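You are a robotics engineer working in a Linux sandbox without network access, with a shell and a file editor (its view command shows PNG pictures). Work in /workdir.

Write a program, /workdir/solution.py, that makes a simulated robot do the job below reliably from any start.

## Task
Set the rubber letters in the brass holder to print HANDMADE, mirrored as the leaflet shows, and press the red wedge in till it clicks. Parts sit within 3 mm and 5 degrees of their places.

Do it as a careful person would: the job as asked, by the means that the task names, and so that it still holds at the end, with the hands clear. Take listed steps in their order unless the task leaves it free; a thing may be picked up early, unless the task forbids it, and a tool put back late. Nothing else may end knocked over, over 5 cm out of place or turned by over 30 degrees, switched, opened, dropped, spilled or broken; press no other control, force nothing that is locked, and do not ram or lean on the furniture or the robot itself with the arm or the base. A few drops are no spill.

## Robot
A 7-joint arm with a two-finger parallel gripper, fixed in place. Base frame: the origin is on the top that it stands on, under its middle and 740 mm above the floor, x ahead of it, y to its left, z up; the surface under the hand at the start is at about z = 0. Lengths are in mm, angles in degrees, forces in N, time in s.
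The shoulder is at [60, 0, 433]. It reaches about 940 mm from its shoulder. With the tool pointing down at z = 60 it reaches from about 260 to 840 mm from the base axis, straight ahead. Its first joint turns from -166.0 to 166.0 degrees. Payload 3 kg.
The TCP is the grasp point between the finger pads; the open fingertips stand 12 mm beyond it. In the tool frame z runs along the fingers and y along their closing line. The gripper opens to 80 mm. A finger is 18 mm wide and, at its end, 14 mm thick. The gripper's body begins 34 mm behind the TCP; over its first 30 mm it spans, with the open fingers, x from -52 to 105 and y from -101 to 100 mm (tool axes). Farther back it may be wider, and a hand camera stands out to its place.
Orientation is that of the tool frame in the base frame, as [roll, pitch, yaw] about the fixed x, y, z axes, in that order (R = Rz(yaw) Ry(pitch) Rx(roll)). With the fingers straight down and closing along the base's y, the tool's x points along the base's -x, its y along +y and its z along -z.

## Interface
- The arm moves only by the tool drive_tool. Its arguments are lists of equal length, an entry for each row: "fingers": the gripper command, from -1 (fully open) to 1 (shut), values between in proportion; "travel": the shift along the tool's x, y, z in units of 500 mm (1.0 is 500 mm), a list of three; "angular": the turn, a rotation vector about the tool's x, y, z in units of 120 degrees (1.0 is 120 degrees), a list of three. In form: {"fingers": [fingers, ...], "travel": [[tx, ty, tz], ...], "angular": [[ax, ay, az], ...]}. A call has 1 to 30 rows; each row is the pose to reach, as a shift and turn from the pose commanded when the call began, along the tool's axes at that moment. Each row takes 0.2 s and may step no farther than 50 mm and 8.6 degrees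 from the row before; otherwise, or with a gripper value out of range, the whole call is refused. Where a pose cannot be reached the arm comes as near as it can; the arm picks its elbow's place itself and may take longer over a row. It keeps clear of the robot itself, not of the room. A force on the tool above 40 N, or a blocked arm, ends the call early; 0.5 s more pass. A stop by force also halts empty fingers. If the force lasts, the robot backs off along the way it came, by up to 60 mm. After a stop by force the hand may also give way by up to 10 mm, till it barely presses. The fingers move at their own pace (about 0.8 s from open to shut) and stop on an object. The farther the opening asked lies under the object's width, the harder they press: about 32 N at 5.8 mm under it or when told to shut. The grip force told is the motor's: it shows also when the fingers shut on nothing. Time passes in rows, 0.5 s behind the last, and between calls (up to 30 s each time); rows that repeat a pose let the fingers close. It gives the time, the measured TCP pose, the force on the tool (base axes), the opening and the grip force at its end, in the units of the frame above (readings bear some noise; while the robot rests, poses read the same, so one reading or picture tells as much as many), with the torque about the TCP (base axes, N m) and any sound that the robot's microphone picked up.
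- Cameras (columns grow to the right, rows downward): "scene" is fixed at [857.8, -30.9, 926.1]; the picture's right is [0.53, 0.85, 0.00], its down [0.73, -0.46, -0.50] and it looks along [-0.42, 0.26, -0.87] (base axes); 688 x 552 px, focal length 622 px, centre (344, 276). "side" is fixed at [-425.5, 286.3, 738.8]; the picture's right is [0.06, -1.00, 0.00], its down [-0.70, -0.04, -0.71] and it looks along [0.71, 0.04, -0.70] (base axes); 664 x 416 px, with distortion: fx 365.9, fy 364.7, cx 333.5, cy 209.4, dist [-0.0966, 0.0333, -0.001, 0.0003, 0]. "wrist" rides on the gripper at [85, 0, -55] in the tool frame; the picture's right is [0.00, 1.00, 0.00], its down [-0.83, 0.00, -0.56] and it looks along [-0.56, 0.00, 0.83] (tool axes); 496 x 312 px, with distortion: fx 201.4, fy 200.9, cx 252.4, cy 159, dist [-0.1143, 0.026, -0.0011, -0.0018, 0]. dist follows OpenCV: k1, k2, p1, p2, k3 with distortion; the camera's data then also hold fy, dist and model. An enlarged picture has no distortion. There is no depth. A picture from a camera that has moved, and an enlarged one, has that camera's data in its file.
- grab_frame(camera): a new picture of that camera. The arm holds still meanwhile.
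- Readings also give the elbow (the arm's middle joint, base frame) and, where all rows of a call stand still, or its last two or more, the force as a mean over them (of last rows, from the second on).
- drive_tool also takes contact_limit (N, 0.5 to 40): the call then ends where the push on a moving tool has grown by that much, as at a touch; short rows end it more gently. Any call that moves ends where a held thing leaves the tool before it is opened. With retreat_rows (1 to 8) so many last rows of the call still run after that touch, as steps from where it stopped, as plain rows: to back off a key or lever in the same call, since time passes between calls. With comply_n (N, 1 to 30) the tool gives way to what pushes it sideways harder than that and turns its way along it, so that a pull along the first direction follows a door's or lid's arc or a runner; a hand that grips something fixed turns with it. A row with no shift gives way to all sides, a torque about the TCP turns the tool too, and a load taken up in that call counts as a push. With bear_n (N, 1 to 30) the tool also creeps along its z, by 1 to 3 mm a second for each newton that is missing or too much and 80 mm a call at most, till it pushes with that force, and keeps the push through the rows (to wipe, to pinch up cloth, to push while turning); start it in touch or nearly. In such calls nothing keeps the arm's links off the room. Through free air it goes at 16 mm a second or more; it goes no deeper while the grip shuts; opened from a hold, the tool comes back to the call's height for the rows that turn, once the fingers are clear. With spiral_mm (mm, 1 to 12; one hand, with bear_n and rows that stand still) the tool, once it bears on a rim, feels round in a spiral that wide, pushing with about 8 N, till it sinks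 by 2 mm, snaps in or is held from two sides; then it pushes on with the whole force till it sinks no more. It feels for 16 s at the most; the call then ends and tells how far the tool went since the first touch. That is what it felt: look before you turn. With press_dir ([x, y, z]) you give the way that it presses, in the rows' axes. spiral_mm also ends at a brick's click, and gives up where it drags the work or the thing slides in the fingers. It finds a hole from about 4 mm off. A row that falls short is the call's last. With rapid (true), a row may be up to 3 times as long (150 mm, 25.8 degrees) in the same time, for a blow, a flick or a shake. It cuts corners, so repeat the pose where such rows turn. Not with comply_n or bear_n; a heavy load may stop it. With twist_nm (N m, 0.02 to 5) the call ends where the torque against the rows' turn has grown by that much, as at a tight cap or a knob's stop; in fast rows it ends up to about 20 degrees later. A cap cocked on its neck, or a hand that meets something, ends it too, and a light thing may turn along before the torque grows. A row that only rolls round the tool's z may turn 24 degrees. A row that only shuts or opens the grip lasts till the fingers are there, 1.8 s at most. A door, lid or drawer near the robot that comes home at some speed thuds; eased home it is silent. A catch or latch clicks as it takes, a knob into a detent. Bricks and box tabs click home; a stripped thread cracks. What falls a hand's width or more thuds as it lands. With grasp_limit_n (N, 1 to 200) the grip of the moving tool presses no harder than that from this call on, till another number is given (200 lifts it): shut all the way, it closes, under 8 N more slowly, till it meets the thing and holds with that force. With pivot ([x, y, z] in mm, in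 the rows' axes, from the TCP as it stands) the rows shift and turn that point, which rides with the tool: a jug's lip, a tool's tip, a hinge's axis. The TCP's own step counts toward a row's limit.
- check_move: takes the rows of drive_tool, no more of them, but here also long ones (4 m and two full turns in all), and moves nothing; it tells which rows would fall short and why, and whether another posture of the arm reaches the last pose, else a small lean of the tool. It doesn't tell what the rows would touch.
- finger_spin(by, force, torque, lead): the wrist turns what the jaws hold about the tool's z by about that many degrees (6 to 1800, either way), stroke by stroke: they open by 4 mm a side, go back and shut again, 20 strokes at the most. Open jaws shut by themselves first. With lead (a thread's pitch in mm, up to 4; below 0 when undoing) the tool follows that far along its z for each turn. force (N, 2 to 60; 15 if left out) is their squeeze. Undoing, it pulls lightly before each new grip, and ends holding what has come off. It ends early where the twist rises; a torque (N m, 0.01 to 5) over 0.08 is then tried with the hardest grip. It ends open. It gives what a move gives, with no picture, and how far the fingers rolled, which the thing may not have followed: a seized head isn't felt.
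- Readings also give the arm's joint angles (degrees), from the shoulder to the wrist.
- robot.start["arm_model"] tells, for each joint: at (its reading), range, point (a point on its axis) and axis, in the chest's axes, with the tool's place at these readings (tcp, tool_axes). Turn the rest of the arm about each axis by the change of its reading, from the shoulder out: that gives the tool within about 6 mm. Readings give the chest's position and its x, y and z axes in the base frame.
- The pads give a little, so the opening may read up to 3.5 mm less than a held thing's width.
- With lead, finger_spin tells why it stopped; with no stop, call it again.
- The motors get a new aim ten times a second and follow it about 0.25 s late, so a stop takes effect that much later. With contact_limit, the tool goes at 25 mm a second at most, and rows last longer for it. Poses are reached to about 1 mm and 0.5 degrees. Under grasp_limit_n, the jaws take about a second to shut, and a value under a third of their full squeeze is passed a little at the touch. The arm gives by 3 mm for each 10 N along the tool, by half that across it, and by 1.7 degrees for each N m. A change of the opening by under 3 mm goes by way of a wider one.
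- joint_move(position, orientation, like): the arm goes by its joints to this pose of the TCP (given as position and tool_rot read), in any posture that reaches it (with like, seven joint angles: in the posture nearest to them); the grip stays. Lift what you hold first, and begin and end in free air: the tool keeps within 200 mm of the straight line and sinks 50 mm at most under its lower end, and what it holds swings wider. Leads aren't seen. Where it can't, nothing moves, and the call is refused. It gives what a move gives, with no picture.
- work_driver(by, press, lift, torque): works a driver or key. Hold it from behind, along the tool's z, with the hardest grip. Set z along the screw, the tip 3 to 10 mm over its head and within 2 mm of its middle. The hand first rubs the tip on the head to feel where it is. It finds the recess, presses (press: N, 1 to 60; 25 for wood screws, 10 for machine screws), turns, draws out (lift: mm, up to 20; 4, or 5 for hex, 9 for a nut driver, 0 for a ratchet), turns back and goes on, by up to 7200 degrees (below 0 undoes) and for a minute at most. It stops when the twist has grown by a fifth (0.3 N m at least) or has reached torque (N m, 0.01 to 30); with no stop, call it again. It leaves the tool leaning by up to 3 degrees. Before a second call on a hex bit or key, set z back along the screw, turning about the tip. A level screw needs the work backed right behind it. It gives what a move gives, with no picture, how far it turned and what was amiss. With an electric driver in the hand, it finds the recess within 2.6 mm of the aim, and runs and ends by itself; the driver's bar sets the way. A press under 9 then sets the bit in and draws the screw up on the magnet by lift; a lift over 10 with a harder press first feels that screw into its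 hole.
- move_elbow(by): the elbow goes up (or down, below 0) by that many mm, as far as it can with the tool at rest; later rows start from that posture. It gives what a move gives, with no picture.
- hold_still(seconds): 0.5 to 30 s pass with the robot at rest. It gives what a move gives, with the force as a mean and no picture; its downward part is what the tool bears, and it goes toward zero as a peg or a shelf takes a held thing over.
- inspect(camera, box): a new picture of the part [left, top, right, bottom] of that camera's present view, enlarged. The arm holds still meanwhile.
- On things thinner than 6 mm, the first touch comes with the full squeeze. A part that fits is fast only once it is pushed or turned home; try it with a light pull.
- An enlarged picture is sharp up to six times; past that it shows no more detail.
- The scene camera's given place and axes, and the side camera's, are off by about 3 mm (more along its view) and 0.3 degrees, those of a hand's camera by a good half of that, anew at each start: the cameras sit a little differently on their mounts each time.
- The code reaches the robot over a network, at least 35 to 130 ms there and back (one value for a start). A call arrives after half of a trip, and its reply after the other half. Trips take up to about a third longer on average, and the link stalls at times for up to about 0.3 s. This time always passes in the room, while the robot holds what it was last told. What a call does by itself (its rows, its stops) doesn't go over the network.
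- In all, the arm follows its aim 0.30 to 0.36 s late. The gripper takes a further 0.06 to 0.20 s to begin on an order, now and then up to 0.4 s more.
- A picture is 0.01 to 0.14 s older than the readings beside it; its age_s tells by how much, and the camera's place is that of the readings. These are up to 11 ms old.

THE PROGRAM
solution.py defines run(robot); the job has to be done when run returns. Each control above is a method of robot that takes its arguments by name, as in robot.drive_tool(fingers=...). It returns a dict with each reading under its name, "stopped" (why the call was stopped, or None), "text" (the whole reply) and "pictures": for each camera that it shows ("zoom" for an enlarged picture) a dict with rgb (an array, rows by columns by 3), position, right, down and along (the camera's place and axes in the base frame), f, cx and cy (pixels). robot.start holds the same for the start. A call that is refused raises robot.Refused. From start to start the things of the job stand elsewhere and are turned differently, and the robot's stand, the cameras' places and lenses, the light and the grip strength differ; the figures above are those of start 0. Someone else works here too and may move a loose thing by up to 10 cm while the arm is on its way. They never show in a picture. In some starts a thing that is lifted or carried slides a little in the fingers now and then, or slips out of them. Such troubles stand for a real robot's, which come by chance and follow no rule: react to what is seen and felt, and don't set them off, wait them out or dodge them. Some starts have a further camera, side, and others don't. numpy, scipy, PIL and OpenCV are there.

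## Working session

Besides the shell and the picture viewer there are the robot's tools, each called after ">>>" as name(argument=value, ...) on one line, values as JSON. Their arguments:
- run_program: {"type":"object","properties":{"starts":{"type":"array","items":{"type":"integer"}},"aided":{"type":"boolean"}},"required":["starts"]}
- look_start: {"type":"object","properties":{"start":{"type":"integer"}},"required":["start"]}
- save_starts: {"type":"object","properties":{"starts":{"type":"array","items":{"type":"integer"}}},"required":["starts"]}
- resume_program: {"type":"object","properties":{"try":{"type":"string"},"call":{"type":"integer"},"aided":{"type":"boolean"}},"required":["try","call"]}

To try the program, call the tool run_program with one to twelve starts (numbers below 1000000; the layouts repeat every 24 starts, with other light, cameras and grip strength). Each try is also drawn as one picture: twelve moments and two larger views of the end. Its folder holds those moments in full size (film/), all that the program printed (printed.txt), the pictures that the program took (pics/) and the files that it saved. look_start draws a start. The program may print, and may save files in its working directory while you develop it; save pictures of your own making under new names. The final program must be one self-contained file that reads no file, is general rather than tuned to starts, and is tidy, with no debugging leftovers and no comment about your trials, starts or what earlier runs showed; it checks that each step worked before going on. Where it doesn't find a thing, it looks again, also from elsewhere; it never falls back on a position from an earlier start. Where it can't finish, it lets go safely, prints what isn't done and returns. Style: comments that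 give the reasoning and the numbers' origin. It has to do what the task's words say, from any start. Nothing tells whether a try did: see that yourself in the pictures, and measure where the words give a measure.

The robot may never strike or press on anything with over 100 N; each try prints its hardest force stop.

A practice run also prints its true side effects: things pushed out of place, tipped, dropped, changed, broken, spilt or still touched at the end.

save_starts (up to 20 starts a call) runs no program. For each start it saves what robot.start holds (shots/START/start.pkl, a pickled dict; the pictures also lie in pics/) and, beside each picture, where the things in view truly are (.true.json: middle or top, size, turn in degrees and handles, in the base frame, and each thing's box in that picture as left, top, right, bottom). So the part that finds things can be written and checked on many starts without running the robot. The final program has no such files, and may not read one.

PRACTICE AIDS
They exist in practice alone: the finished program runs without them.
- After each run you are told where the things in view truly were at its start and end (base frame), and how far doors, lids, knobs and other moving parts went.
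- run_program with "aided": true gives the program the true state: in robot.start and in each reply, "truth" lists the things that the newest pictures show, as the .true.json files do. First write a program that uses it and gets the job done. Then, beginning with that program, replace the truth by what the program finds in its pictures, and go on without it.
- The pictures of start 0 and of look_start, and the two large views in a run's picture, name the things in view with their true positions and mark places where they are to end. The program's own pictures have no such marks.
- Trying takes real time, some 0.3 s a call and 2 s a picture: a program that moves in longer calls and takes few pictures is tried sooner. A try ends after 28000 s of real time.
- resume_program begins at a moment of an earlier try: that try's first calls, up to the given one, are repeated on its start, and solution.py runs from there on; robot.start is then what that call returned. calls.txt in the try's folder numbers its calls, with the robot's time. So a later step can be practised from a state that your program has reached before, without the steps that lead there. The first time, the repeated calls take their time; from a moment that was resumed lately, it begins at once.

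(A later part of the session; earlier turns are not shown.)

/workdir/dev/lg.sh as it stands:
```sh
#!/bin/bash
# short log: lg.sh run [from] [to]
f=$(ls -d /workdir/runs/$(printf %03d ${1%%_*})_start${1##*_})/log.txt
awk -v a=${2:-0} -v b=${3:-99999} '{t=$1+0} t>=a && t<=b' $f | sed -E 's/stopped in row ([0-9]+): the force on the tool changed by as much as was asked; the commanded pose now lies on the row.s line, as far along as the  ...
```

```bash
cd /workdir && cat src/50_arm.py
```

```text
# ---------------------------------------------------------------------------------------------
# The arm, the hand and what they must keep clear of
# ---------------------------------------------------------------------------------------------

# The robot's own stand, measured in rectified pictures: the raised plate, its foot, the post on it
# with its head, and the arm's first links.
PLATE = box(np.eye(4), (-200, -130, 74), (150, 210, 101))
STAND = [PLATE, box(np.eye(4), (-90, -95, 0), (120, 95, 75)),
         box(shift(-165, 165), (-26, -26, 100), (26, 26, 880)),
         box(shift(-165, 165), (-80, -80, 880), (80, 80, 1100)),
         box(np.eye(4), (-95, -95, 100), (135, 95, 480))]

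# The hand in the tool frame. Its body is 34 mm behind the TCP and widens towards the wrist; the
# camera is a 26 mm cube on a stalk, and a black box sits opposite. The sizes are the robot's data,
# refined by pictures and by touching the bench with the hand tilted.
CAMERA = shift(85, 0, -55) @ turn("y", -34.3) @ turn("z", 90)
HAND = np.vstack([skin((-22, -102, -60), (22, 102, -34), 15), skin((-33, -105, -150), (33, 105, -70), 22),
                  skin((-52, -21, -90), (-22, 21, -43), 15),
                  apply(CAMERA, skin((-13, -13, -26), (13, 13, 0), 13)),
                  np.linspace((35, 0, -100), (90, 0, -66), 5)])
# A finger, from the middle of its pad: the tip, and the link that slants out to the hand.
FINGERTIP = 12
FINGER = [((-9, 0, -8), (9, 14, FINGERTIP)), ((-11, 3, -40), (11, 27, -14))]


def finger_points(opening):
    one = np.vstack([skin(*FINGER[0], 5), skin(*FINGER[1], 12)]) + (0, opening / 2, 0)
    return np.vstack([one, one * (1, -1, 1)])


def hand_boxes(opening):
    """What of the hand is in the camera's view."""
    sides = [turn("z", angle) @ shift(y=opening / 2) for angle in (0, 180)]
    parts = FINGER + [((-10, 2, -16), (10, 18, -6))]
    return [box(side, *part) for side in sides for part in parts] + [box(np.eye(4), (-23, -102, -60), (23, 102, -34))]


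def riding(tools, points):
    """Points of the tool frame, for each of several tool poses."""
    tools = tools.astype(np.float32)
    return (tools[:, :3, :3] @ np.float32(points.T) + tools[:, :3, 3:]).transpose(0, 2, 1)


def least_gap(spots, obstacles, cap=60.0):
    """For each set of points, their least distance from the obstacles, up to a cap."""
    low, high = spots.min(1), spots.max(1)
    gaps = np.full(len(spots), cap)
    for middle, half in obstacles:
        # Bounding boxes, in the obstacle's axes, pass over the sets that cannot be any nearer.
        over = np.abs(apply(inverse(middle), (low + high) / 2)) - (high - low) / 2 @ np.abs(middle[:3, :3]) - half
        near = length(np.maximum(over, 0)) <= np.maximum(gaps, 0)
        if near.any():
            gaps[near] = np.minimum(gaps[near], gap_to((middle, half), spots[near]).min(1))
    return gaps


def tool_down(yaw, tilt=0.0):
    """The tool's turn with its camera towards yaw; a tilt above 0 lifts the camera."""
    return turn("z", yaw) @ turn("x", 180) @ turn("y", tilt)


class Kinematics:
    """The arm's model from robot.start, for many postures at once."""

    def __init__(self, start):
        model, chest = start["arm_model"], np.array(start["chest position"], float)
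        self.zero = np.array(model["at"], float)
        self.points = np.array(model["point"], float) + chest
        self.axes = np.array(model["axis"], float)
        self.axes /= length(self.axes)[:, None]
        self.tool = pose(np.array(model["tcp"]) + chest, np.array(model["tool_axes"], float).T)
        # 6 degrees of each range are kept for corrections; the elbow stays well short of stretched.
        self.low, self.high = (np.array(model["range"], float) + (6, -6)).T
        self.low[3] = 38

    def forward(self, joints):
        """Tool poses, and each joint's point and axis."""
        joints = np.atleast_2d(joints)
        chain = np.tile(np.eye(4), (len(joints), 1, 1))
        link, points, axes = chain.copy(), [], []
        for point, axis, angle in zip(self.points, self.axes, (joints - self.zero).T):
            points.append(chain[:, :3, :3] @ point + chain[:, :3, 3])
            axes.append(chain[:, :3, :3] @ axis)
            link[:, :3, :3] = Rotation.from_rotvec(np.outer(angle, axis), degrees=True).as_matrix()
            link[:, :3, 3] = point - link[:, :3, :3] @ point
            chain = chain @ link
        return chain @ self.tool, np.stack(points, 1), np.stack(axes, 1)

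    def solve(self, goals, swivel, aside):
        """Postures for tool poses with the elbow and the wrist turned about that far aside."""
        bearing = heading((goals[:, :3, 3] - self.points[0]).T)
        seeds = np.tile([0.0, 30, swivel, 120, aside, 25, 0], (len(goals), 1))
        seeds[:, 0] = bearing - swivel
        seeds[:, 6] = (bearing - aside - heading(goals[:, :3, 1].T) + 90 + 225) % 360 - 225
        return self.follow(goals, seeds, 30)

    def follow(self, goals, seeds, rounds=12):
        """Postures for tool poses near the given postures, and whether each was reached."""
        goals = np.reshape(goals, (-1, 4, 4))
        joints = seeds = np.broadcast_to(seeds, (len(goals), 7))
        for count in range(rounds):
            joints = np.clip(joints, self.low, self.high)
            tools, points, axes = self.forward(joints)
            # A lever of 300 mm makes shifts and turns (in radians) comparable.
            turns = goals[:, :3, :3] @ tools[:, :3, :3].transpose(0, 2, 1)
            error = np.hstack([(goals - tools)[:, :3, 3] / 300, Rotation.from_matrix(turns).as_rotvec()])
            slope = np.concatenate([np.cross(axes, tools[:, None, :3, 3] - points) / 300, axes], 2)
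            # The spare joint goes to keeping the elbow where it was and all joints off their ends.
            pull = np.clip(joints, self.low + 12, self.high - 12) - joints
            pull = np.radians(pull + (seeds - joints) * (0, 0, 0.2, 0, 0.02, 0, 0)) * (count < rounds - 12)
            for _ in range(2):
                solver = slope @ np.linalg.inv(slope.transpose(0, 2, 1) @ slope + 1e-3 * np.eye(6))
                step = pull + np.einsum("nij,nj->ni", solver, error - np.einsum("nij,ni->nj", slope, pull))
                slope[np.where(step < 0, joints <= self.low, joints >= self.high)] = 0
            joints = joints + np.degrees(step / np.maximum(1, np.abs(step).max(1, keepdims=True) / 0.3))
        joints = np.clip(joints, self.low, self.high)
        return joints, (length(error) < 0.003) & (np.abs(joints[:, 2]) < 45)

    def strain(self, joints):
        """A cost for postures with the elbow or the wrist turned aside, or a joint near its end."""
        to_end = np.minimum(joints - self.low, self.high - joints)
        return np.abs(joints) @ (0, 0, 0.3, 0, 0.08, 0, 0) + np.maximum(10 - to_end, 0).sum(-1)

    def balls(self, joints):
        """Balls that cover the wrist, the forearm and the elbow: their middles and radii."""
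        tools, points, axes = self.forward(joints)
        elbow, wrist = points[:, 3], points[:, 5]
        middles = [tools[:, :3, 3] - back * tools[:, :3, 2] for back in (150, 200, 245)]
        middles += [wrist + side * axes[:, 5] for side in (-55, 0, 55)]
        middles += [wrist + share * (elbow - wrist) for share in (0.33, 0.66)]
        middles += [elbow + side * axes[:, 3] for side in (-50, 50)]
        return np.stack(middles, 1), np.array([52, 52, 52, 65, 65, 65, 100, 85, 70, 70])


# How far the elbow and the wrist are turned aside. The elbow is up if it can be, and swings away
# from the post if it must. Close to the base only a wrist turned aside reaches down.
POSTURES = [(0, 0), (30, 0), (-30, 0), (0, 70), (0, -70)]


class Room:
    """The stand, the leaflet, and the walls and the shelf, which the leaflet's frame gives."""

    def __init__(self, kinematics, leaflet):
        self.kinematics, self.leaflet = kinematics, leaflet
        self.sheet = box(leaflet @ turn("x", SHEET_SLOPE), (-SHEET_WIDTH / 2 - 3, -5, -STAND_DEPTH),
                         (SHEET_WIDTH / 2 + 3, SHEET_HEIGHT + 3, 6))
        # The bench ends at walls 200 mm behind the leaflet's edge and 750 mm to its right, and a shelf
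        # on brackets is 590 mm above it. The leaflet stands up to 4 degrees askew, hence the margins.
        self.screens = STAND + [self.sheet]
        self.walls = [self.sheet, box(leaflet, (-2000, 170, 0), (2000, 600, 2000)),
                      box(leaflet, (710, -2000, 0), (1200, 600, 2000)),
                      box(leaflet, (-2000, -50, 570), (2000, 600, 900)),
                      box(leaflet, (-2000, 30, 490), (2000, 600, 600))]

    def on_bench(self, points, border=0):
        local = apply(inverse(self.leaflet), points)
        return ((np.abs(local[..., 0]) < 700 - border) & (local[..., 1] > -560 + border)
                & (local[..., 1] < 160 - border))

    def arm_gap(self, joints):
        middles, radii = self.kinematics.balls(joints)
        gaps = [gap_to(obstacle, middles) for obstacle in self.walls + STAND[:-1]] + [middles[..., 2]]
        column = gap_to(STAND[-1], middles[:, :6]) - radii[:6]
        return np.minimum((np.min(gaps, 0) - radii).min(1), column.min(1))

    def solve(self, goals, kinds=POSTURES):
        """Postures for tool poses, and whether each was reached with the arm in the clear."""
        goals = np.reshape(goals, (-1, 4, 4))
        joints, good = np.zeros((len(goals), 7)), np.zeros(len(goals), bool)
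        for swivel, aside in kinds:
            rest = ~good
            if rest.any():
                joints[rest], good[rest] = self.kinematics.solve(goals[rest], swivel, aside)
                good[rest] &= self.arm_gap(joints[rest]) > 10
        return joints, good

    def postures(self, goal):
        """Each kind of posture that reaches a tool pose."""
        found = (self.solve(goal, [kind]) for kind in POSTURES)
        return (joints[0] for joints, good in found if good[0])

    def free_gap(self, joints, body):
        """The room that postures leave on all sides, with all loose things counted 55 mm high."""
        tools = self.kinematics.forward(joints)[0]
        floor = box(np.eye(4), (-3000, -3000, -500), (3000, 3000, 55))
        spots = riding(tools, np.vstack([HAND, body]))
        return np.minimum(least_gap(spots, self.walls + STAND + [floor]), self.arm_gap(joints))


EMPTY = 8  # fingers that shut farther than this hold nothing; the wedge's tip is the thinnest thing


class Stuck(Exception):
    """A step cannot be done."""


class Arm:
    """The robot's controls, in terms of poses."""

    def __init__(self, robot):
        self.robot, self.kinematics = robot, Kinematics(robot.start)
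        self.room = None
        self.reply, self.opening_asked = robot.start, 80.0
        self.load = None  # the box of what is held, in the tool frame
        self.drops = []  # the places where it slipped out
        self.mount, self.sounds = np.eye(4), []
        self.lens = View(robot.start["pictures"]["wrist"])

    @property
    def tool(self):
        angles = Rotation.from_euler("xyz", self.reply["tool_rot"], degrees=True)
        return pose(self.reply["position"], angles.as_matrix())

    @property
    def joints(self):
        return np.array(self.reply["joint angles"], float)

    def call(self, control, **arguments):
        """Works a control and keeps its readings; false if it was refused or stopped."""
        try:
            self.reply = control(**arguments)
        except self.robot.Refused:
            return False
        self.sounds += [line for line in self.reply["text"].splitlines() if line.startswith("heard")]
        if self.load is not None and self.reply["opening"] < EMPTY:
            self.load = None
            self.drops.append(self.tool[:3, 3])
        return not self.reply["stopped"]

    def drive(self, steps, **options):
        """One call of drive_tool; each row is a shift and a rotation vector in the tool's axes."""
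        steps = np.atleast_2d(steps).astype(float)
        return self.call(self.robot.drive_tool, fingers=[float(1 - self.opening_asked / 40)] * len(steps),
                         travel=(steps[:, :3] / 500).tolist(), angular=(steps[:, 3:] / 120).tolist(), **options)

    def move(self, goal, row=25.0, **options):
        """A straight move in rows of that length; false if it was stopped on the way."""
        while True:
            step = step_of(inverse(self.tool) @ goal)
            rows = int(max(1, np.ceil(length(step[:3]) / row), np.ceil(length(step[3:]) / 6)))
            if not self.drive(np.outer(np.arange(1, min(rows, 30) + 1) / rows, step), **options):
                return False
            if rows <= 30:
                return True

    def settle(self, goal, within=0.35):
        """Trims the pose. The joints have about 0.5 mm of play, so full corrections would overshoot."""
        for _ in range(5):
            step = step_of(inverse(self.tool) @ goal)
            if length(step[:2]) < within and abs(step[2]) < 2 * within and length(step[3:]) < 0.5:
                break
            self.drive(step * (0.6 if length(step[:3]) < 2 else 1.0))

    def grip(self, opening):
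        self.opening_asked = float(np.clip(opening, 0, 80))
        self.drive(np.zeros(6))
        self.drive(np.zeros((2, 6)))
        return self.reply["opening"]

    def body(self):
        """Points on the fingers and on what they hold."""
        fingers = finger_points(self.reply["opening"])
        if self.load is None:
            return fingers
        return np.vstack([fingers, apply(self.load[0], skin(-self.load[1], self.load[1], 10))])

    def route(self, end):
        """Postures that lead to a posture through free air, or None."""
        begin, body = self.joints, self.body()
        ends = self.kinematics.forward([begin, end])[0][:, :3, 3]
        end_gaps = self.room.free_gap(np.array([begin, end]), body)

        def free(a, b):
            line = np.linspace(a, b, int(np.abs(b - a).max() / 3) + 3)
            spots = self.kinematics.forward(line)[0][:, :3, 3]
            # What slips out over the plate or beyond the bench would be out of reach.
            beyond = (gap_to(PLATE, spots * (1, 1, 0) + 90 * UP) < 0) | ~self.room.on_bench(spots)
            if self.load is not None and beyond[1:].any():
                return False
            # An end of the way may itself be tight, as next to the plate; from there it has to open up.
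            wanted = (end_gaps - 3 + 0.06 * length(spots[:, None] - ends)).min(1).clip(None, 20)
            return (self.room.free_gap(line, body) > wanted).all()

        if free(begin, end):
            return [end]
        # Detours: over each end, higher and at a middling distance from the shoulder.
        shoulder = self.kinematics.points[0] * (1, 1, 0)

        def over(joints):
            tool = self.kinematics.forward(joints)[0][0]
            out = (tool[:3, 3] - shoulder) * (1, 1, 0)
            goals = [pose(shoulder + out / length(out) * radius + (0, 0, z)) @ tool_down(heading(out) + 180)
                     for z in (160, 240, 320) for radius in (np.clip(length(out), 330, 620), 400, 320)]
            upright, reached = self.room.solve(goals)
            upright = upright[reached]
            turned = upright.copy()
            turned[:, 6] = joints[6]
            lifted, reached = self.kinematics.follow([shift(z=z) @ tool for z in (50, 110, 200)], joints)
            return [joints] + [q for q in [*lifted[reached], *turned, *upright] if free(joints, q)]

        pairs = itertools.product(over(begin), over(end))
        for a, b in sorted(pairs, key=lambda p: length(p[0] - begin) + length(p[1] - p[0]) + length(end - p[1])):
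            if free(a, b):
                return [q for q in (a, b) if q is not begin and q is not end] + [end]
        return None

    def swing(self, end):
        """Goes along the straight line in joint space to a posture; false if it was stopped."""
        before = self.reply
        tools = self.kinematics.forward(np.linspace(self.joints, end, 31))[0]
        angles = Rotation.from_matrix(tools[-1, :3, :3]).as_euler("xyz", degrees=True)
        done = self.call(self.robot.joint_move, position=tools[-1, :3, 3].tolist(),
                         orientation=angles.tolist(), like=end.tolist())
        if self.reply is not before:
            return done
        # Close to the robot's stand joint_move is refused, while rows still go there.
        return (self.drive([step_of(inverse(self.tool) @ tool) for tool in tools[1:]], contact_limit=8)
                and apart(self.tool, tools[-1])[0] < 10)

    def travel(self, end):
        """Goes to a posture through free air; false if there is no way or the move was stopped."""
        way = self.route(end)
        for target in way or []:
            begin = self.joints
            # Short legs keep the arm on the line in joint space that was checked.
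            legs = int(np.ceil(max(np.abs(target - begin)[:6].max() / 40, abs(target - begin)[6] / 120, 1)))
            if not all(map(self.swing, np.linspace(begin, target, legs + 1)[1:])):
                return False
        return way is not None

    def look_from(self, point, distance, elevations, azimuths=range(0, 360, 20)):
        """Takes the hand camera to the nearest free place that has the point in plain view."""
        goals, costs = [], []
        for azimuth, (rank, elevation), aside, farther in itertools.product(
                azimuths, enumerate(elevations), (0, -20), (1, 1.3)):
            eye = apply(turn("z", azimuth) @ turn("y", -elevation), (distance * farther, 0, 0)) + point
            # With the tool straight down the camera looks down at 56 degrees.
            goals.append(pose(eye) @ tool_down(azimuth, elevation - 56 + aside) @ pose(-CAMERA[:3, 3]))
            costs.append(60 * rank + 200 * (farther - 1))
        goals = np.array(goals)
        joints, good = self.room.solve(goals)
        good &= self.room.free_gap(joints, self.body()) > 12
        good &= ~hidden(self.room.screens, (goals @ CAMERA)[:, :3, 3], np.asarray(point, float), 2)
        costs = np.array(costs) + length((joints - self.joints) * (1, 1, 1, 1, 1, 1, 0.5))
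        order = np.argsort(costs)
        return any(self.travel(joints[i]) for i in order[good[order]][:4])

    def camera(self):
        """The hand camera as it stands now, for aiming."""
        riders = hand_boxes(self.reply["opening"]) + ([] if self.load is None else [self.load])
        self.lens.pose = self.tool @ CAMERA @ self.mount
        self.lens.screens = moved(self.tool, riders) + (self.room.screens if self.room else [])
        return self.lens

    def view(self, picture):
        view = View(picture, self.mount)
        view.screens = self.camera().screens
        return view

    def frame(self):
        return self.view(self.robot.grab_frame(camera="wrist")["pictures"]["wrist"])

    def zoom(self, points, border):
        """An enlarged picture of these points, with that many mm round them; None if out of view."""
        lens, points = self.camera(), np.atleast_2d(points)
        if not lens.shows(points.mean(0), 4):
            return None
        rays = apply(inverse(lens.pose), points)
        pixels = cv2.projectPoints(rays, np.zeros(3), np.zeros(3), lens.K, lens.dist)[0][:, 0]
        half = (pixels.max(0) - pixels.min(0)) / 2 + border * lens.scale(points.mean(0))
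        half = lens.size * np.clip((half / lens.size).max(), 1 / 12, 0.49)  # sharp up to six times
        middle = np.clip((pixels.max(0) + pixels.min(0)) / 2, half, lens.size - half)
        edges = [int(round(value)) for value in (*(middle - half), *(middle + half))]
        return self.view(self.robot.inspect(camera="wrist", box=edges)["pictures"]["zoom"])
```

```bash
cd /workdir && cat dev/trace.py && wc -l runs/017_start{3,5,13}/log.txt && dev/lg.sh 17_3 | tail -60
```

```text
# ---- development tracing (not part of the final program)
import functools,time,traceback,pickle
np.set_printoptions(precision=1,suppress=True,linewidth=220)
DEPTH=[0]; ARM=[None]; SHOTS=[]; TRUTH={}; LOG=open('log.txt','w'); NPIC=[0]
def say(*a):
    print('%6.1f'%ARM[0].reply['time_s'] if ARM[0] else '','  '*DEPTH[0],*a,file=LOG,flush=True)
def brief(x):
    if isinstance(x,Piece): return '<%s%s %s up%s n%d %s>'%(x.name,'' if x.oriented else '?',x.centre.round(1),(x.pose[2,:3].round(1)+0).tolist(),len(x.looks),' '.join('%.2f'%m for m in getattr(x,'margins',[])))
    if isinstance(x,Grip): return 'Grip(w%.0f %s %s %s J%s)'%(x.width,step_of(inverse(x.held)),'K' if x.askew else '',np.array(x.way.shifts).round().tolist(),x.way.joints.round())
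    if isinstance(x,Place): return 'Place(%s %s)'%(step_of(x.pose),x.in_slot)
    if isinstance(x,np.ndarray): return str(step_of(x)) if x.shape==(4,4) else str(x)
    if isinstance(x,View): return 'view'
    if isinstance(x,(tuple,list)): return '('+', '.join(map(brief,x))+')'
    if callable(x) or isinstance(x,Way): return '.'
    if isinstance(x,float): return '%.2f'%x
    return str(x)[:60]
def traced(owner,name,enter=True,after=None,show=True):
    f=getattr(owner,name) if owner else globals()[name]
    @functools.wraps(f)
    def g(*a,**k):
        args=brief(a[1:] if owner else a) if show else ''
        if enter: say(name,args)
        DEPTH[0]+=1
        try: r=f(*a,**k)
        finally: DEPTH[0]-=1
        extra=after(a,r) if after else ''
        if not enter or r is not None or extra: say(name,'' if enter else args,'->',brief(r),extra)
        return r
    if owner: setattr(owner,name,g)
    else: globals()[name]=g
for n in 'survey take bring insert set_down press_wedge drag_holder confirm advance see_hold'.split(): traced(Job,n)
for n in 'study calibrate find_holder search search_holder take_stock clear_doubt check_row seated'.split(): traced(Bench,n)
traced(Bench,'see',False,lambda a,r:'#%d '%NPIC[0]+brief(a[1])+terr(a[1]),False)
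traced(Bench,'examine',False,lambda a,r:'#%d '%NPIC[0]+' '.join(brief(p)+terr(p) for p in a[0].loose if length(p.centre-a[1])<35 and p.looks and p.looks[-1][0].number==NPIC[0]))
traced(Bench,'track_holder',False,lambda a,r:brief(a[0].holder)+herr(a[0].holder),False)
traced(Bench,'spot_holder',False,lambda a,r:brief(a[0].holder))
traced(Bench,'look',False,lambda a,r:'loose %s doubts %s'%(''.join((p.name or '?')[0] for p in a[0].loose),brief(a[0].doubts)),False)
for n in 'grip place holder_drag'.split(): traced(Planner,n,False,show=False)
traced(None,'locate_leaflet',False,show=False)
def terr(p):
    ts=[t for t in TRUTH.values() if 'board' not in t['name']]
    if not ts: return ''
    t=min(ts,key=lambda t:length(np.array(t['centre'])-p.centre)); return ' truth %s err %s'%(t['name'][-5:],p.centre-t['centre'])
def herr(H):
    t=[t for t in TRUTH.values() if 'holder' in t['name']]
    return ' err %s %.1f'%((H[:3,3]-t[0]['centre'])[:2],(heading(H[:3,0])-t[0]['yaw']+180)%360-180) if t else ''
_call=Arm.call
def call(self,control,**k):
    ARM[0]=self; before=self.reply; ok=_call(self,control,**k); r=self.reply
    if r is before: say('REFUSED',control.__name__,str(k)[:200])
    elif r['stopped'] or 'heard' in r['text']: say('STOP',r['stopped'],r['position'],r['force'],r['opening'],[l for l in r['text'].splitlines() if l.startswith('heard')])
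    elif length(r['force'])>3: say('force',r['position'],r['force'])
    return ok
Arm.call=call
_travel=Arm.travel
def travel(self,end):
    ok=_travel(self,end)
    if not ok: say('TRAVEL FAILED',end,self.joints)
    elif np.abs(self.joints-end).max()>8: say('POSTURE DIFFERS',end,self.joints)
    return ok
Arm.travel=travel
_view=Arm.view
def view(self,picture):
    v=_view(self,picture); NPIC[0]+=1; v.number=NPIC[0]
    if NPIC[0]>270: raise RuntimeError('picture cap')
    SHOTS.append(dict(n=NPIC[0],t=self.reply['time_s'],jpg=cv2.imencode('.png',v.rgb.astype(np.uint8))[1],K=v.K,told=v.told,mount=self.mount,screens=v.screens,tool=self.tool,truth=list(TRUTH.values()))); return v
Arm.view=view
_fit=fit
def fit(views,shape,T,spread,*a,**k):
    r=_fit(views,shape,T,spread,*a,**k)
    import sys
    who=sys._getframe(1).f_code.co_name
    if who in('seated','calibrate') or who=='fit_holder' and len(k['reaches'])>3 or who=='refit' and tuple(sys._getframe(1).f_locals['step'])==(0,0,0):
        say('   fit',who,'#%s'%[getattr(v,'number',0) for v in views],step_of(inverse(T)@r[0]),'%.2f'%r[1],brief(r[2:]))
    return r
_run=run
def run(robot):
    for name in ('grab_frame','inspect'):
        def wrap(f):
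            def g(**k):
                r=f(**k); tr=r.get('truth')
                if tr:
                    TRUTH.clear()
                    for t in (tr if isinstance(tr,list) else tr['things']): TRUTH[(t['name'],tuple(t['centre']))]=t
                return r
            return g
        try: setattr(robot,name,wrap(getattr(robot,name)))
        except Exception as e: print(e)
    t0=time.time()
    try: _run(robot)
    except Exception: print(traceback.format_exc()[-1500:]); say(traceback.format_exc())
    print('pictures',NPIC[0],'real %.0f cpu %.0f'%(time.time()-t0,time.process_time()),'drops',ARM[0] and ARM[0].drops)
    pickle.dump(SHOTS,open('shots.pkl','wb'))
   413 runs/017_start3/log.txt
   551 runs/017_start5/log.txt
   597 runs/017_start13/log.txt
  1561 total
 485.6 fit seated #[82] [ 0.2 0. 0 0. 0. 0. ] 0.94 ()
 485.6 seated -> <M [316.5 97.1 27. ] up[0.0, 0.0, 1.0] n1 0.55 0.20 0.32> 
 485.6 confirm -> True 
 485.6 take (<D [260. 345.9 18. ] up[0.0, 0.0, 1.0] n1 0.58 0.09 0.29>, Grip(w20 [ 2. 0 13. 180. 0. 0.] J[ 60. 24. 0 153. 0 3. -19.]))
 493.9 see -> True #84 <D [260.2 345.9 18.1] up[0.0, 0.0, 1.0] n2 0.59 0.09 0.30> truth ter d err [ 0.2 -0.1 0.1]
 497.4 see -> True #85 <D [260.3 345.9 18.1] up[0.0, 0.0, 1.0] n3 0.57 0.08 0.27> truth ter d err [ 0.3 -0.1 0.1]
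 513.8 fit fit_holder #[86] [ 0. 0 0. 0. 0. -0.2] 0.75 ()
 513.8 track_holder -> True [317.1 114.9 0. 0. 0 90.1] err [ 0.1 -0.1] 0.1
 516.5 fit refit #[88] [ 0.1 0.2 -0.1 0 -0.8 0. ] 0.92 ()
 528.4 STOP touch r6 [316.8, 120.0, 48.5] [0.0, 2.5, 0.4] 19.6 []
 532.0 STOP touch r11 [317.1, 120.0, 40.9] [-0.3, 0.4, 0.8] 19.6 []
 539.0 insert -> True 
 539.0 fit seated #[89] [ 0. 0.4 0. 0. -0.8 0.1] 0.87 ()
 539.0 seated -> <D [316.7 116.5 27.1] up[0.0, 0.0, 1.0] n1 0.57 0.08 0.19> 
 539.0 confirm -> True 
 539.0 take (<N [256.6 232. 18. ] up[0.0, 0.0, 1.0] n1 0.69 0.24 0.12>, Grip(w20 [ 4. 0 15. 0 -170. -0.] J[ 43. 18. 5. 162. 3. 9. 9.]))
 546.8 see -> True #91 <N [256.7 231.8 18.1] up[0.0, 0.0, 1.0] n2 0.71 0.23 0.14> truth ter n err [-0.3 -0.2 0.1]
 550.4 see -> True #92 <N [256.9 231.9 18.1] up[0.0, 0.0, 1.0] n3 0.70 0.22 0.14> truth ter n err [-0.1 -0.1 0.1]
 569.8 fit fit_holder #[93] [-0.1 -0.3 0. 0 0. -0.4] 0.83 ()
 569.8 track_holder -> True [316.9 115.3 0. 0. 0 90.3] err [-0.1 0.3] 0.3
 575.9 fit refit #[95] [ 0.8 0.2 -0.6 0 0.6 0 ] 0.86 ()
 591.2 STOP touch r12 [317.6, 140.7, 41.6] [0.7, 1.8, 0.6] 19.5 []
 598.3 insert -> True 
 598.3 fit seated #[96] [ 0.6 -0.3 0 0.2 0.6 -0.1] 0.91 ()
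 598.3 seated -> <N? [317.2 137.4 27.1] up[0.0, 0.0, 1.0] n1 0.57 0.17 0.02> 
 598.3 confirm -> True 
 598.3 take (<A [705.1 460.7 18. ] up[0.0, 0.0, 1.0] n1 0.58 0.54 0.57>, Grip(w20 [ 4. 0 15. 179.3 0 -15.7] J[ 32. 70. 3. 57. 8. 48. -61.]))
 610.8 see -> True #98 <A [705.4 460.8 18.1] up[0.0, 0.0, 1.0] n2 0.60 0.53 0.60> truth ter a err [-0.6 -0.2 0.1]
 614.2 see -> True #99 <A [705.3 460.9 18.1] up[0.0, 0.0, 1.0] n3 0.57 0.48 0.57> truth ter a err [-0.7 -0.1 0.1]
 634.0 fit fit_holder #[100] [ 1.4 -0.1 0 0 0 -0.2] 0.59 ()
 634.0 track_holder -> False [316.9 115.3 0. 0. 0 90.3] err [-0.1 0.3] 0.3
 638.7 fit fit_holder #[102] [ 0.8 0.1 0 0. 0. 0 ] 0.68 ()
 638.7 track_holder -> True [317. 115.4 0. 0. 0 90.1] err [0. 0.4] 0.1
 649.4 fit refit #[104] [ 0.2 0.3 0.5 0. -0.4 0.1] 0.88 ()
 663.1 STOP touch r10 [317.8, 160.2, 42.7] [-0.5, 0.5, 0.6] 19.2 []
 670.1 insert -> True 
 670.1 fit seated #[105] [-0.2 -0.3 0.1 0. -0.7 -0.1] 0.91 ()
 670.1 seated -> <A [317.2 156.7 27.1] up[0.0, 0.0, 1.0] n1 0.58 0.49 0.58> 
 670.1 confirm -> True 
 675.1 see -> True #106 <H [108.2 487. 18.2] up[0.0, 0.0, 1.0] n2 0.57 0.19 0.21> truth ter h err [ 0.2 0 0.2]
 688.5 see -> True #108 <H [108.3 486.7 18.3] up[0.0, 0.0, 1.0] n3 0.57 0.19 0.22> truth ter h err [ 0.3 -0.3 0.3]
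 702.8 see -> True #110 <H [108.3 486.7 18.3] up[0.0, 0.0, 1.0] n4 0.56 0.19 0.22> truth ter h err [ 0.3 -0.3 0.3]
 716.6 see -> True #112 <H [108.3 486.6 18.1] up[0.0, 0.0, 1.0] n5 0.56 0.18 0.21> truth ter h err [ 0.3 -0.4 0.1]
 730.4 see -> True #114 <H [108.3 486.5 18.1] up[0.0, 0.0, 1.0] n6 0.56 0.18 0.21> truth ter h err [ 0.3 -0.5 0.1]
 745.5 see -> True #116 <H [108.3 486.4 18.1] up[0.0, 0.0, 1.0] n7 0.56 0.17 0.21> truth ter h err [ 0.3 -0.6 0.1]
 762.5 see -> True #118 <H [108.3 486.3 18.1] up[0.0, 0.0, 1.0] n8 0.56 0.17 0.20> truth ter h err [ 0.3 -0.7 0.1]
 777.1 see -> True #120 <H [108.3 486.4 18.1] up[0.0, 0.0, 1.0] n9 0.56 0.17 0.21> truth ter h err [ 0.3 -0.6 0.1]
 793.5 see -> True #122 <H [108.3 486.3 18.1] up[0.0, 0.0, 1.0] n10 0.56 0.17 0.21> truth ter h err [ 0.3 -0.7 0.1]
 807.8 see -> True #124 <H [108.3 486.4 18.1] up[0.0, 0.0, 1.0] n11 0.56 0.17 0.21> truth ter h err [ 0.3 -0.6 0.1]
 821.5 see -> True #126 <H [108.3 486.4 18.1] up[0.0, 0.0, 1.0] n12 0.56 0.17 0.21> truth ter h err [ 0.3 -0.6 0.1]
 836.0 see -> True #128 <H [108.3 486.4 18.1] up[0.0, 0.0, 1.0] n13 0.56 0.17 0.21> truth ter h err [ 0.3 -0.6 0.1]
 853.0 see -> True #130 <H [108.3 486.3 18.1] up[0.0, 0.0, 1.0] n14 0.56 0.17 0.21> truth ter h err [ 0.3 -0.7 0.1]
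 871.2 see -> True #132 <H [108.3 486.4 18.1] up[0.0, 0.0, 1.0] n15 0.56 0.17 0.21> truth ter h err [ 0.3 -0.6 0.1]
 889.0 see -> True #134 <H [108.3 486.3 18.1] up[0.0, 0.0, 1.0] n16 0.56 0.17 0.21> truth ter h err [ 0.3 -0.7 0.1]
 905.7 see -> True #136 <H [108.3 486.3 18.1] up[0.0, 0.0, 1.0] n17 0.56 0.17 0.21> truth ter h err [ 0.3 -0.7 0.1]
 923.0 see -> True #138 <H [108.3 486.4 18.1] up[0.0, 0.0, 1.0] n18 0.56 0.17 0.21> truth ter h err [ 0.3 -0.6 0.1]
 940.6 see -> True #140 <H [108.3 486.3 18.1] up[0.0, 0.0, 1.0] n19 0.56 0.17 0.21> truth ter h err [ 0.3 -0.7 0.1]
 957.5 see -> True #142 <H [108.3 486.4 18.1] up[0.0, 0.0, 1.0] n20 0.56 0.17 0.21> truth ter h err [ 0.3 -0.6 0.1]
 975.9 see -> True #144 <H [108.3 486.4 18.1] up[0.0, 0.0, 1.0] n21 0.56 0.17 0.21> truth ter h err [ 0.3 -0.6 0.1]
 994.1 see -> True #146 <H [108.3 486.4 18.1] up[0.0, 0.0, 1.0] n22 0.56 0.17 0.21> truth ter h err [ 0.3 -0.6 0.1]
```

```bash
cd /workdir && SKIP=zzz dev/lg.sh 17_3 670 720; SKIP=zzz dev/lg.sh 17_5 | tail -32; ls runs/017_start3
```

```text
 670.1 insert -> True 
 670.1 advance ()
 670.1 confirm (<A? [317.5 156.6 27.7] up[0.0, 0.0, 1.0] n0 0.57 0.48 0.57>)
 670.1 seated (6)
 670.1 fit seated #[105] [-0.2 -0.3 0.1 0. -0.7 -0.1] 0.91 ()
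 670.1 seated -> <A [317.2 156.7 27.1] up[0.0, 0.0, 1.0] n1 0.58 0.49 0.58> 
 670.1 confirm -> True 
 670.1 advance ()
 670.1 study (<H? [108.2 486.5 18.1] up[0.0, 0.0, 1.0] n1 0.57 0.19 0.01>)
 675.1 see -> True #106 <H [108.2 487. 18.2] up[0.0, 0.0, 1.0] n2 0.57 0.19 0.21> truth ter h err [ 0.2 0 0.2]
 675.1 grip -> None 
 688.5 look -> view loose STwROH doubts ()
 688.5 see -> True #108 <H [108.3 486.7 18.3] up[0.0, 0.0, 1.0] n3 0.57 0.19 0.22> truth ter h err [ 0.3 -0.3 0.3]
 688.5 advance ()
 688.5 study (<H [108.3 486.7 18.3] up[0.0, 0.0, 1.0] n3 0.57 0.19 0.22>)
 688.5 grip -> None 
 702.8 look -> view loose STwROH doubts ()
 702.8 see -> True #110 <H [108.3 486.7 18.3] up[0.0, 0.0, 1.0] n4 0.56 0.19 0.22> truth ter h err [ 0.3 -0.3 0.3]
 702.8 advance ()
 702.8 study (<H [108.3 486.7 18.3] up[0.0, 0.0, 1.0] n4 0.56 0.19 0.22>)
 702.8 grip -> None 
 716.6 look -> view loose STwROH doubts ()
 716.6 see -> True #112 <H [108.3 486.6 18.1] up[0.0, 0.0, 1.0] n5 0.56 0.18 0.21> truth ter h err [ 0.3 -0.4 0.1]
 716.6 advance ()
 716.6 study (<H [108.3 486.6 18.1] up[0.0, 0.0, 1.0] n5 0.56 0.18 0.21>)
 716.6 grip -> None 
1026.4 look -> view loose TSROw doubts ()
1027.5 see -> False #188 <wedge [158.6 228.9 22.1] up[0.0, 0.0, 1.0] n2 > truth wedge err [-0.4 -0.1 0.1]
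1032.3 advance ()
1032.3 take_stock ()
1032.3 search ([158.6 228.9 0. ], ., 130)
1032.3 clear_doubt ([158.6 228.9 22.1])
1037.9 examine ([162.2 224.6 15. ], 18.13) -> None #190 <wedge? [158.6 228.6 22.1] up[0.0, 0.0, 1.0] n1 > truth wedge err [-0.4 -0.4 0.1]
1037.9 look -> view loose TSROw doubts ()
1037.9 search -> True 
1037.9 study (<wedge? [158.6 228.6 22.1] up[0.0, 0.0, 1.0] n1 >)
1044.3 see -> False #191 <wedge? [158.6 228.6 22.1] up[0.0, 0.0, 1.0] n1 > truth wedge err [-0.4 -0.4 0.1]
1044.3 advance ()
1044.3 take_stock ()
1044.3 search ([158.6 228.6 0. ], ., 130)
1053.1 examine ([154.8 226.8 15. ], 16.59) -> None #193 <wedge? [158.4 228.6 22. ] up[0.0, 0.0, 1.0] n1 > truth wedge err [-0.6 -0.4 0. ]
1053.1 look -> view loose TSROw doubts ()
1053.1 search -> True 
1053.1 study (<wedge? [158.4 228.6 22. ] up[0.0, 0.0, 1.0] n1 >)
1059.0 see -> True #194 <wedge [158.5 228.7 22. ] up[0.0, 0.0, 1.0] n2 > truth wedge err [-0.5 -0.3 0. ]
1059.0 grip -> Grip(w15 [ 0. 2. 15. 110.4 -110.4 29.6] J[ 57. 17. 6. 160. 12. 33. 5.]) 
1059.0 take (<wedge [158.5 228.7 22. ] up[0.0, 0.0, 1.0] n2 >, Grip(w15 [ 0. 2. 15. 110.4 -110.4 29.6] J[ 57. 17. 6. 160. 12. 33. 5.]))
1070.9 look -> view loose TSROw doubts ()
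1072.0 see -> False #196 <wedge [158.5 228.7 22. ] up[0.0, 0.0, 1.0] n2 > truth wedge err [-0.5 -0.3 0. ]
1076.8 advance ()
1076.8 take_stock ()
1076.8 search ([158.5 228.7 0. ], ., 130)
1076.8 clear_doubt ([158.5 228.7 22. ])
1082.4 examine ([162.6 224. 15. ], 18.07) -> None #198 <wedge? [158.7 228.8 22.1] up[0.0, 0.0, 1.0] n1 > truth wedge err [-0.3 -0.2 0.1]
1082.4 look -> view loose TSROw doubts ()
1082.4 search -> True 
1082.4 study (<wedge? [158.7 228.8 22.1] up[0.0, 0.0, 1.0] n1 >)
1088.8 see -> False #199 <wedge? [158.7 228.8 22.1] up[0.0, 0.0, 1.0] n1 > truth wedge err [-0.3 -0.2 0.1]
calls.txt
film
film.png
log.txt
pics
printed.txt
shots.pkl
solution.py
```

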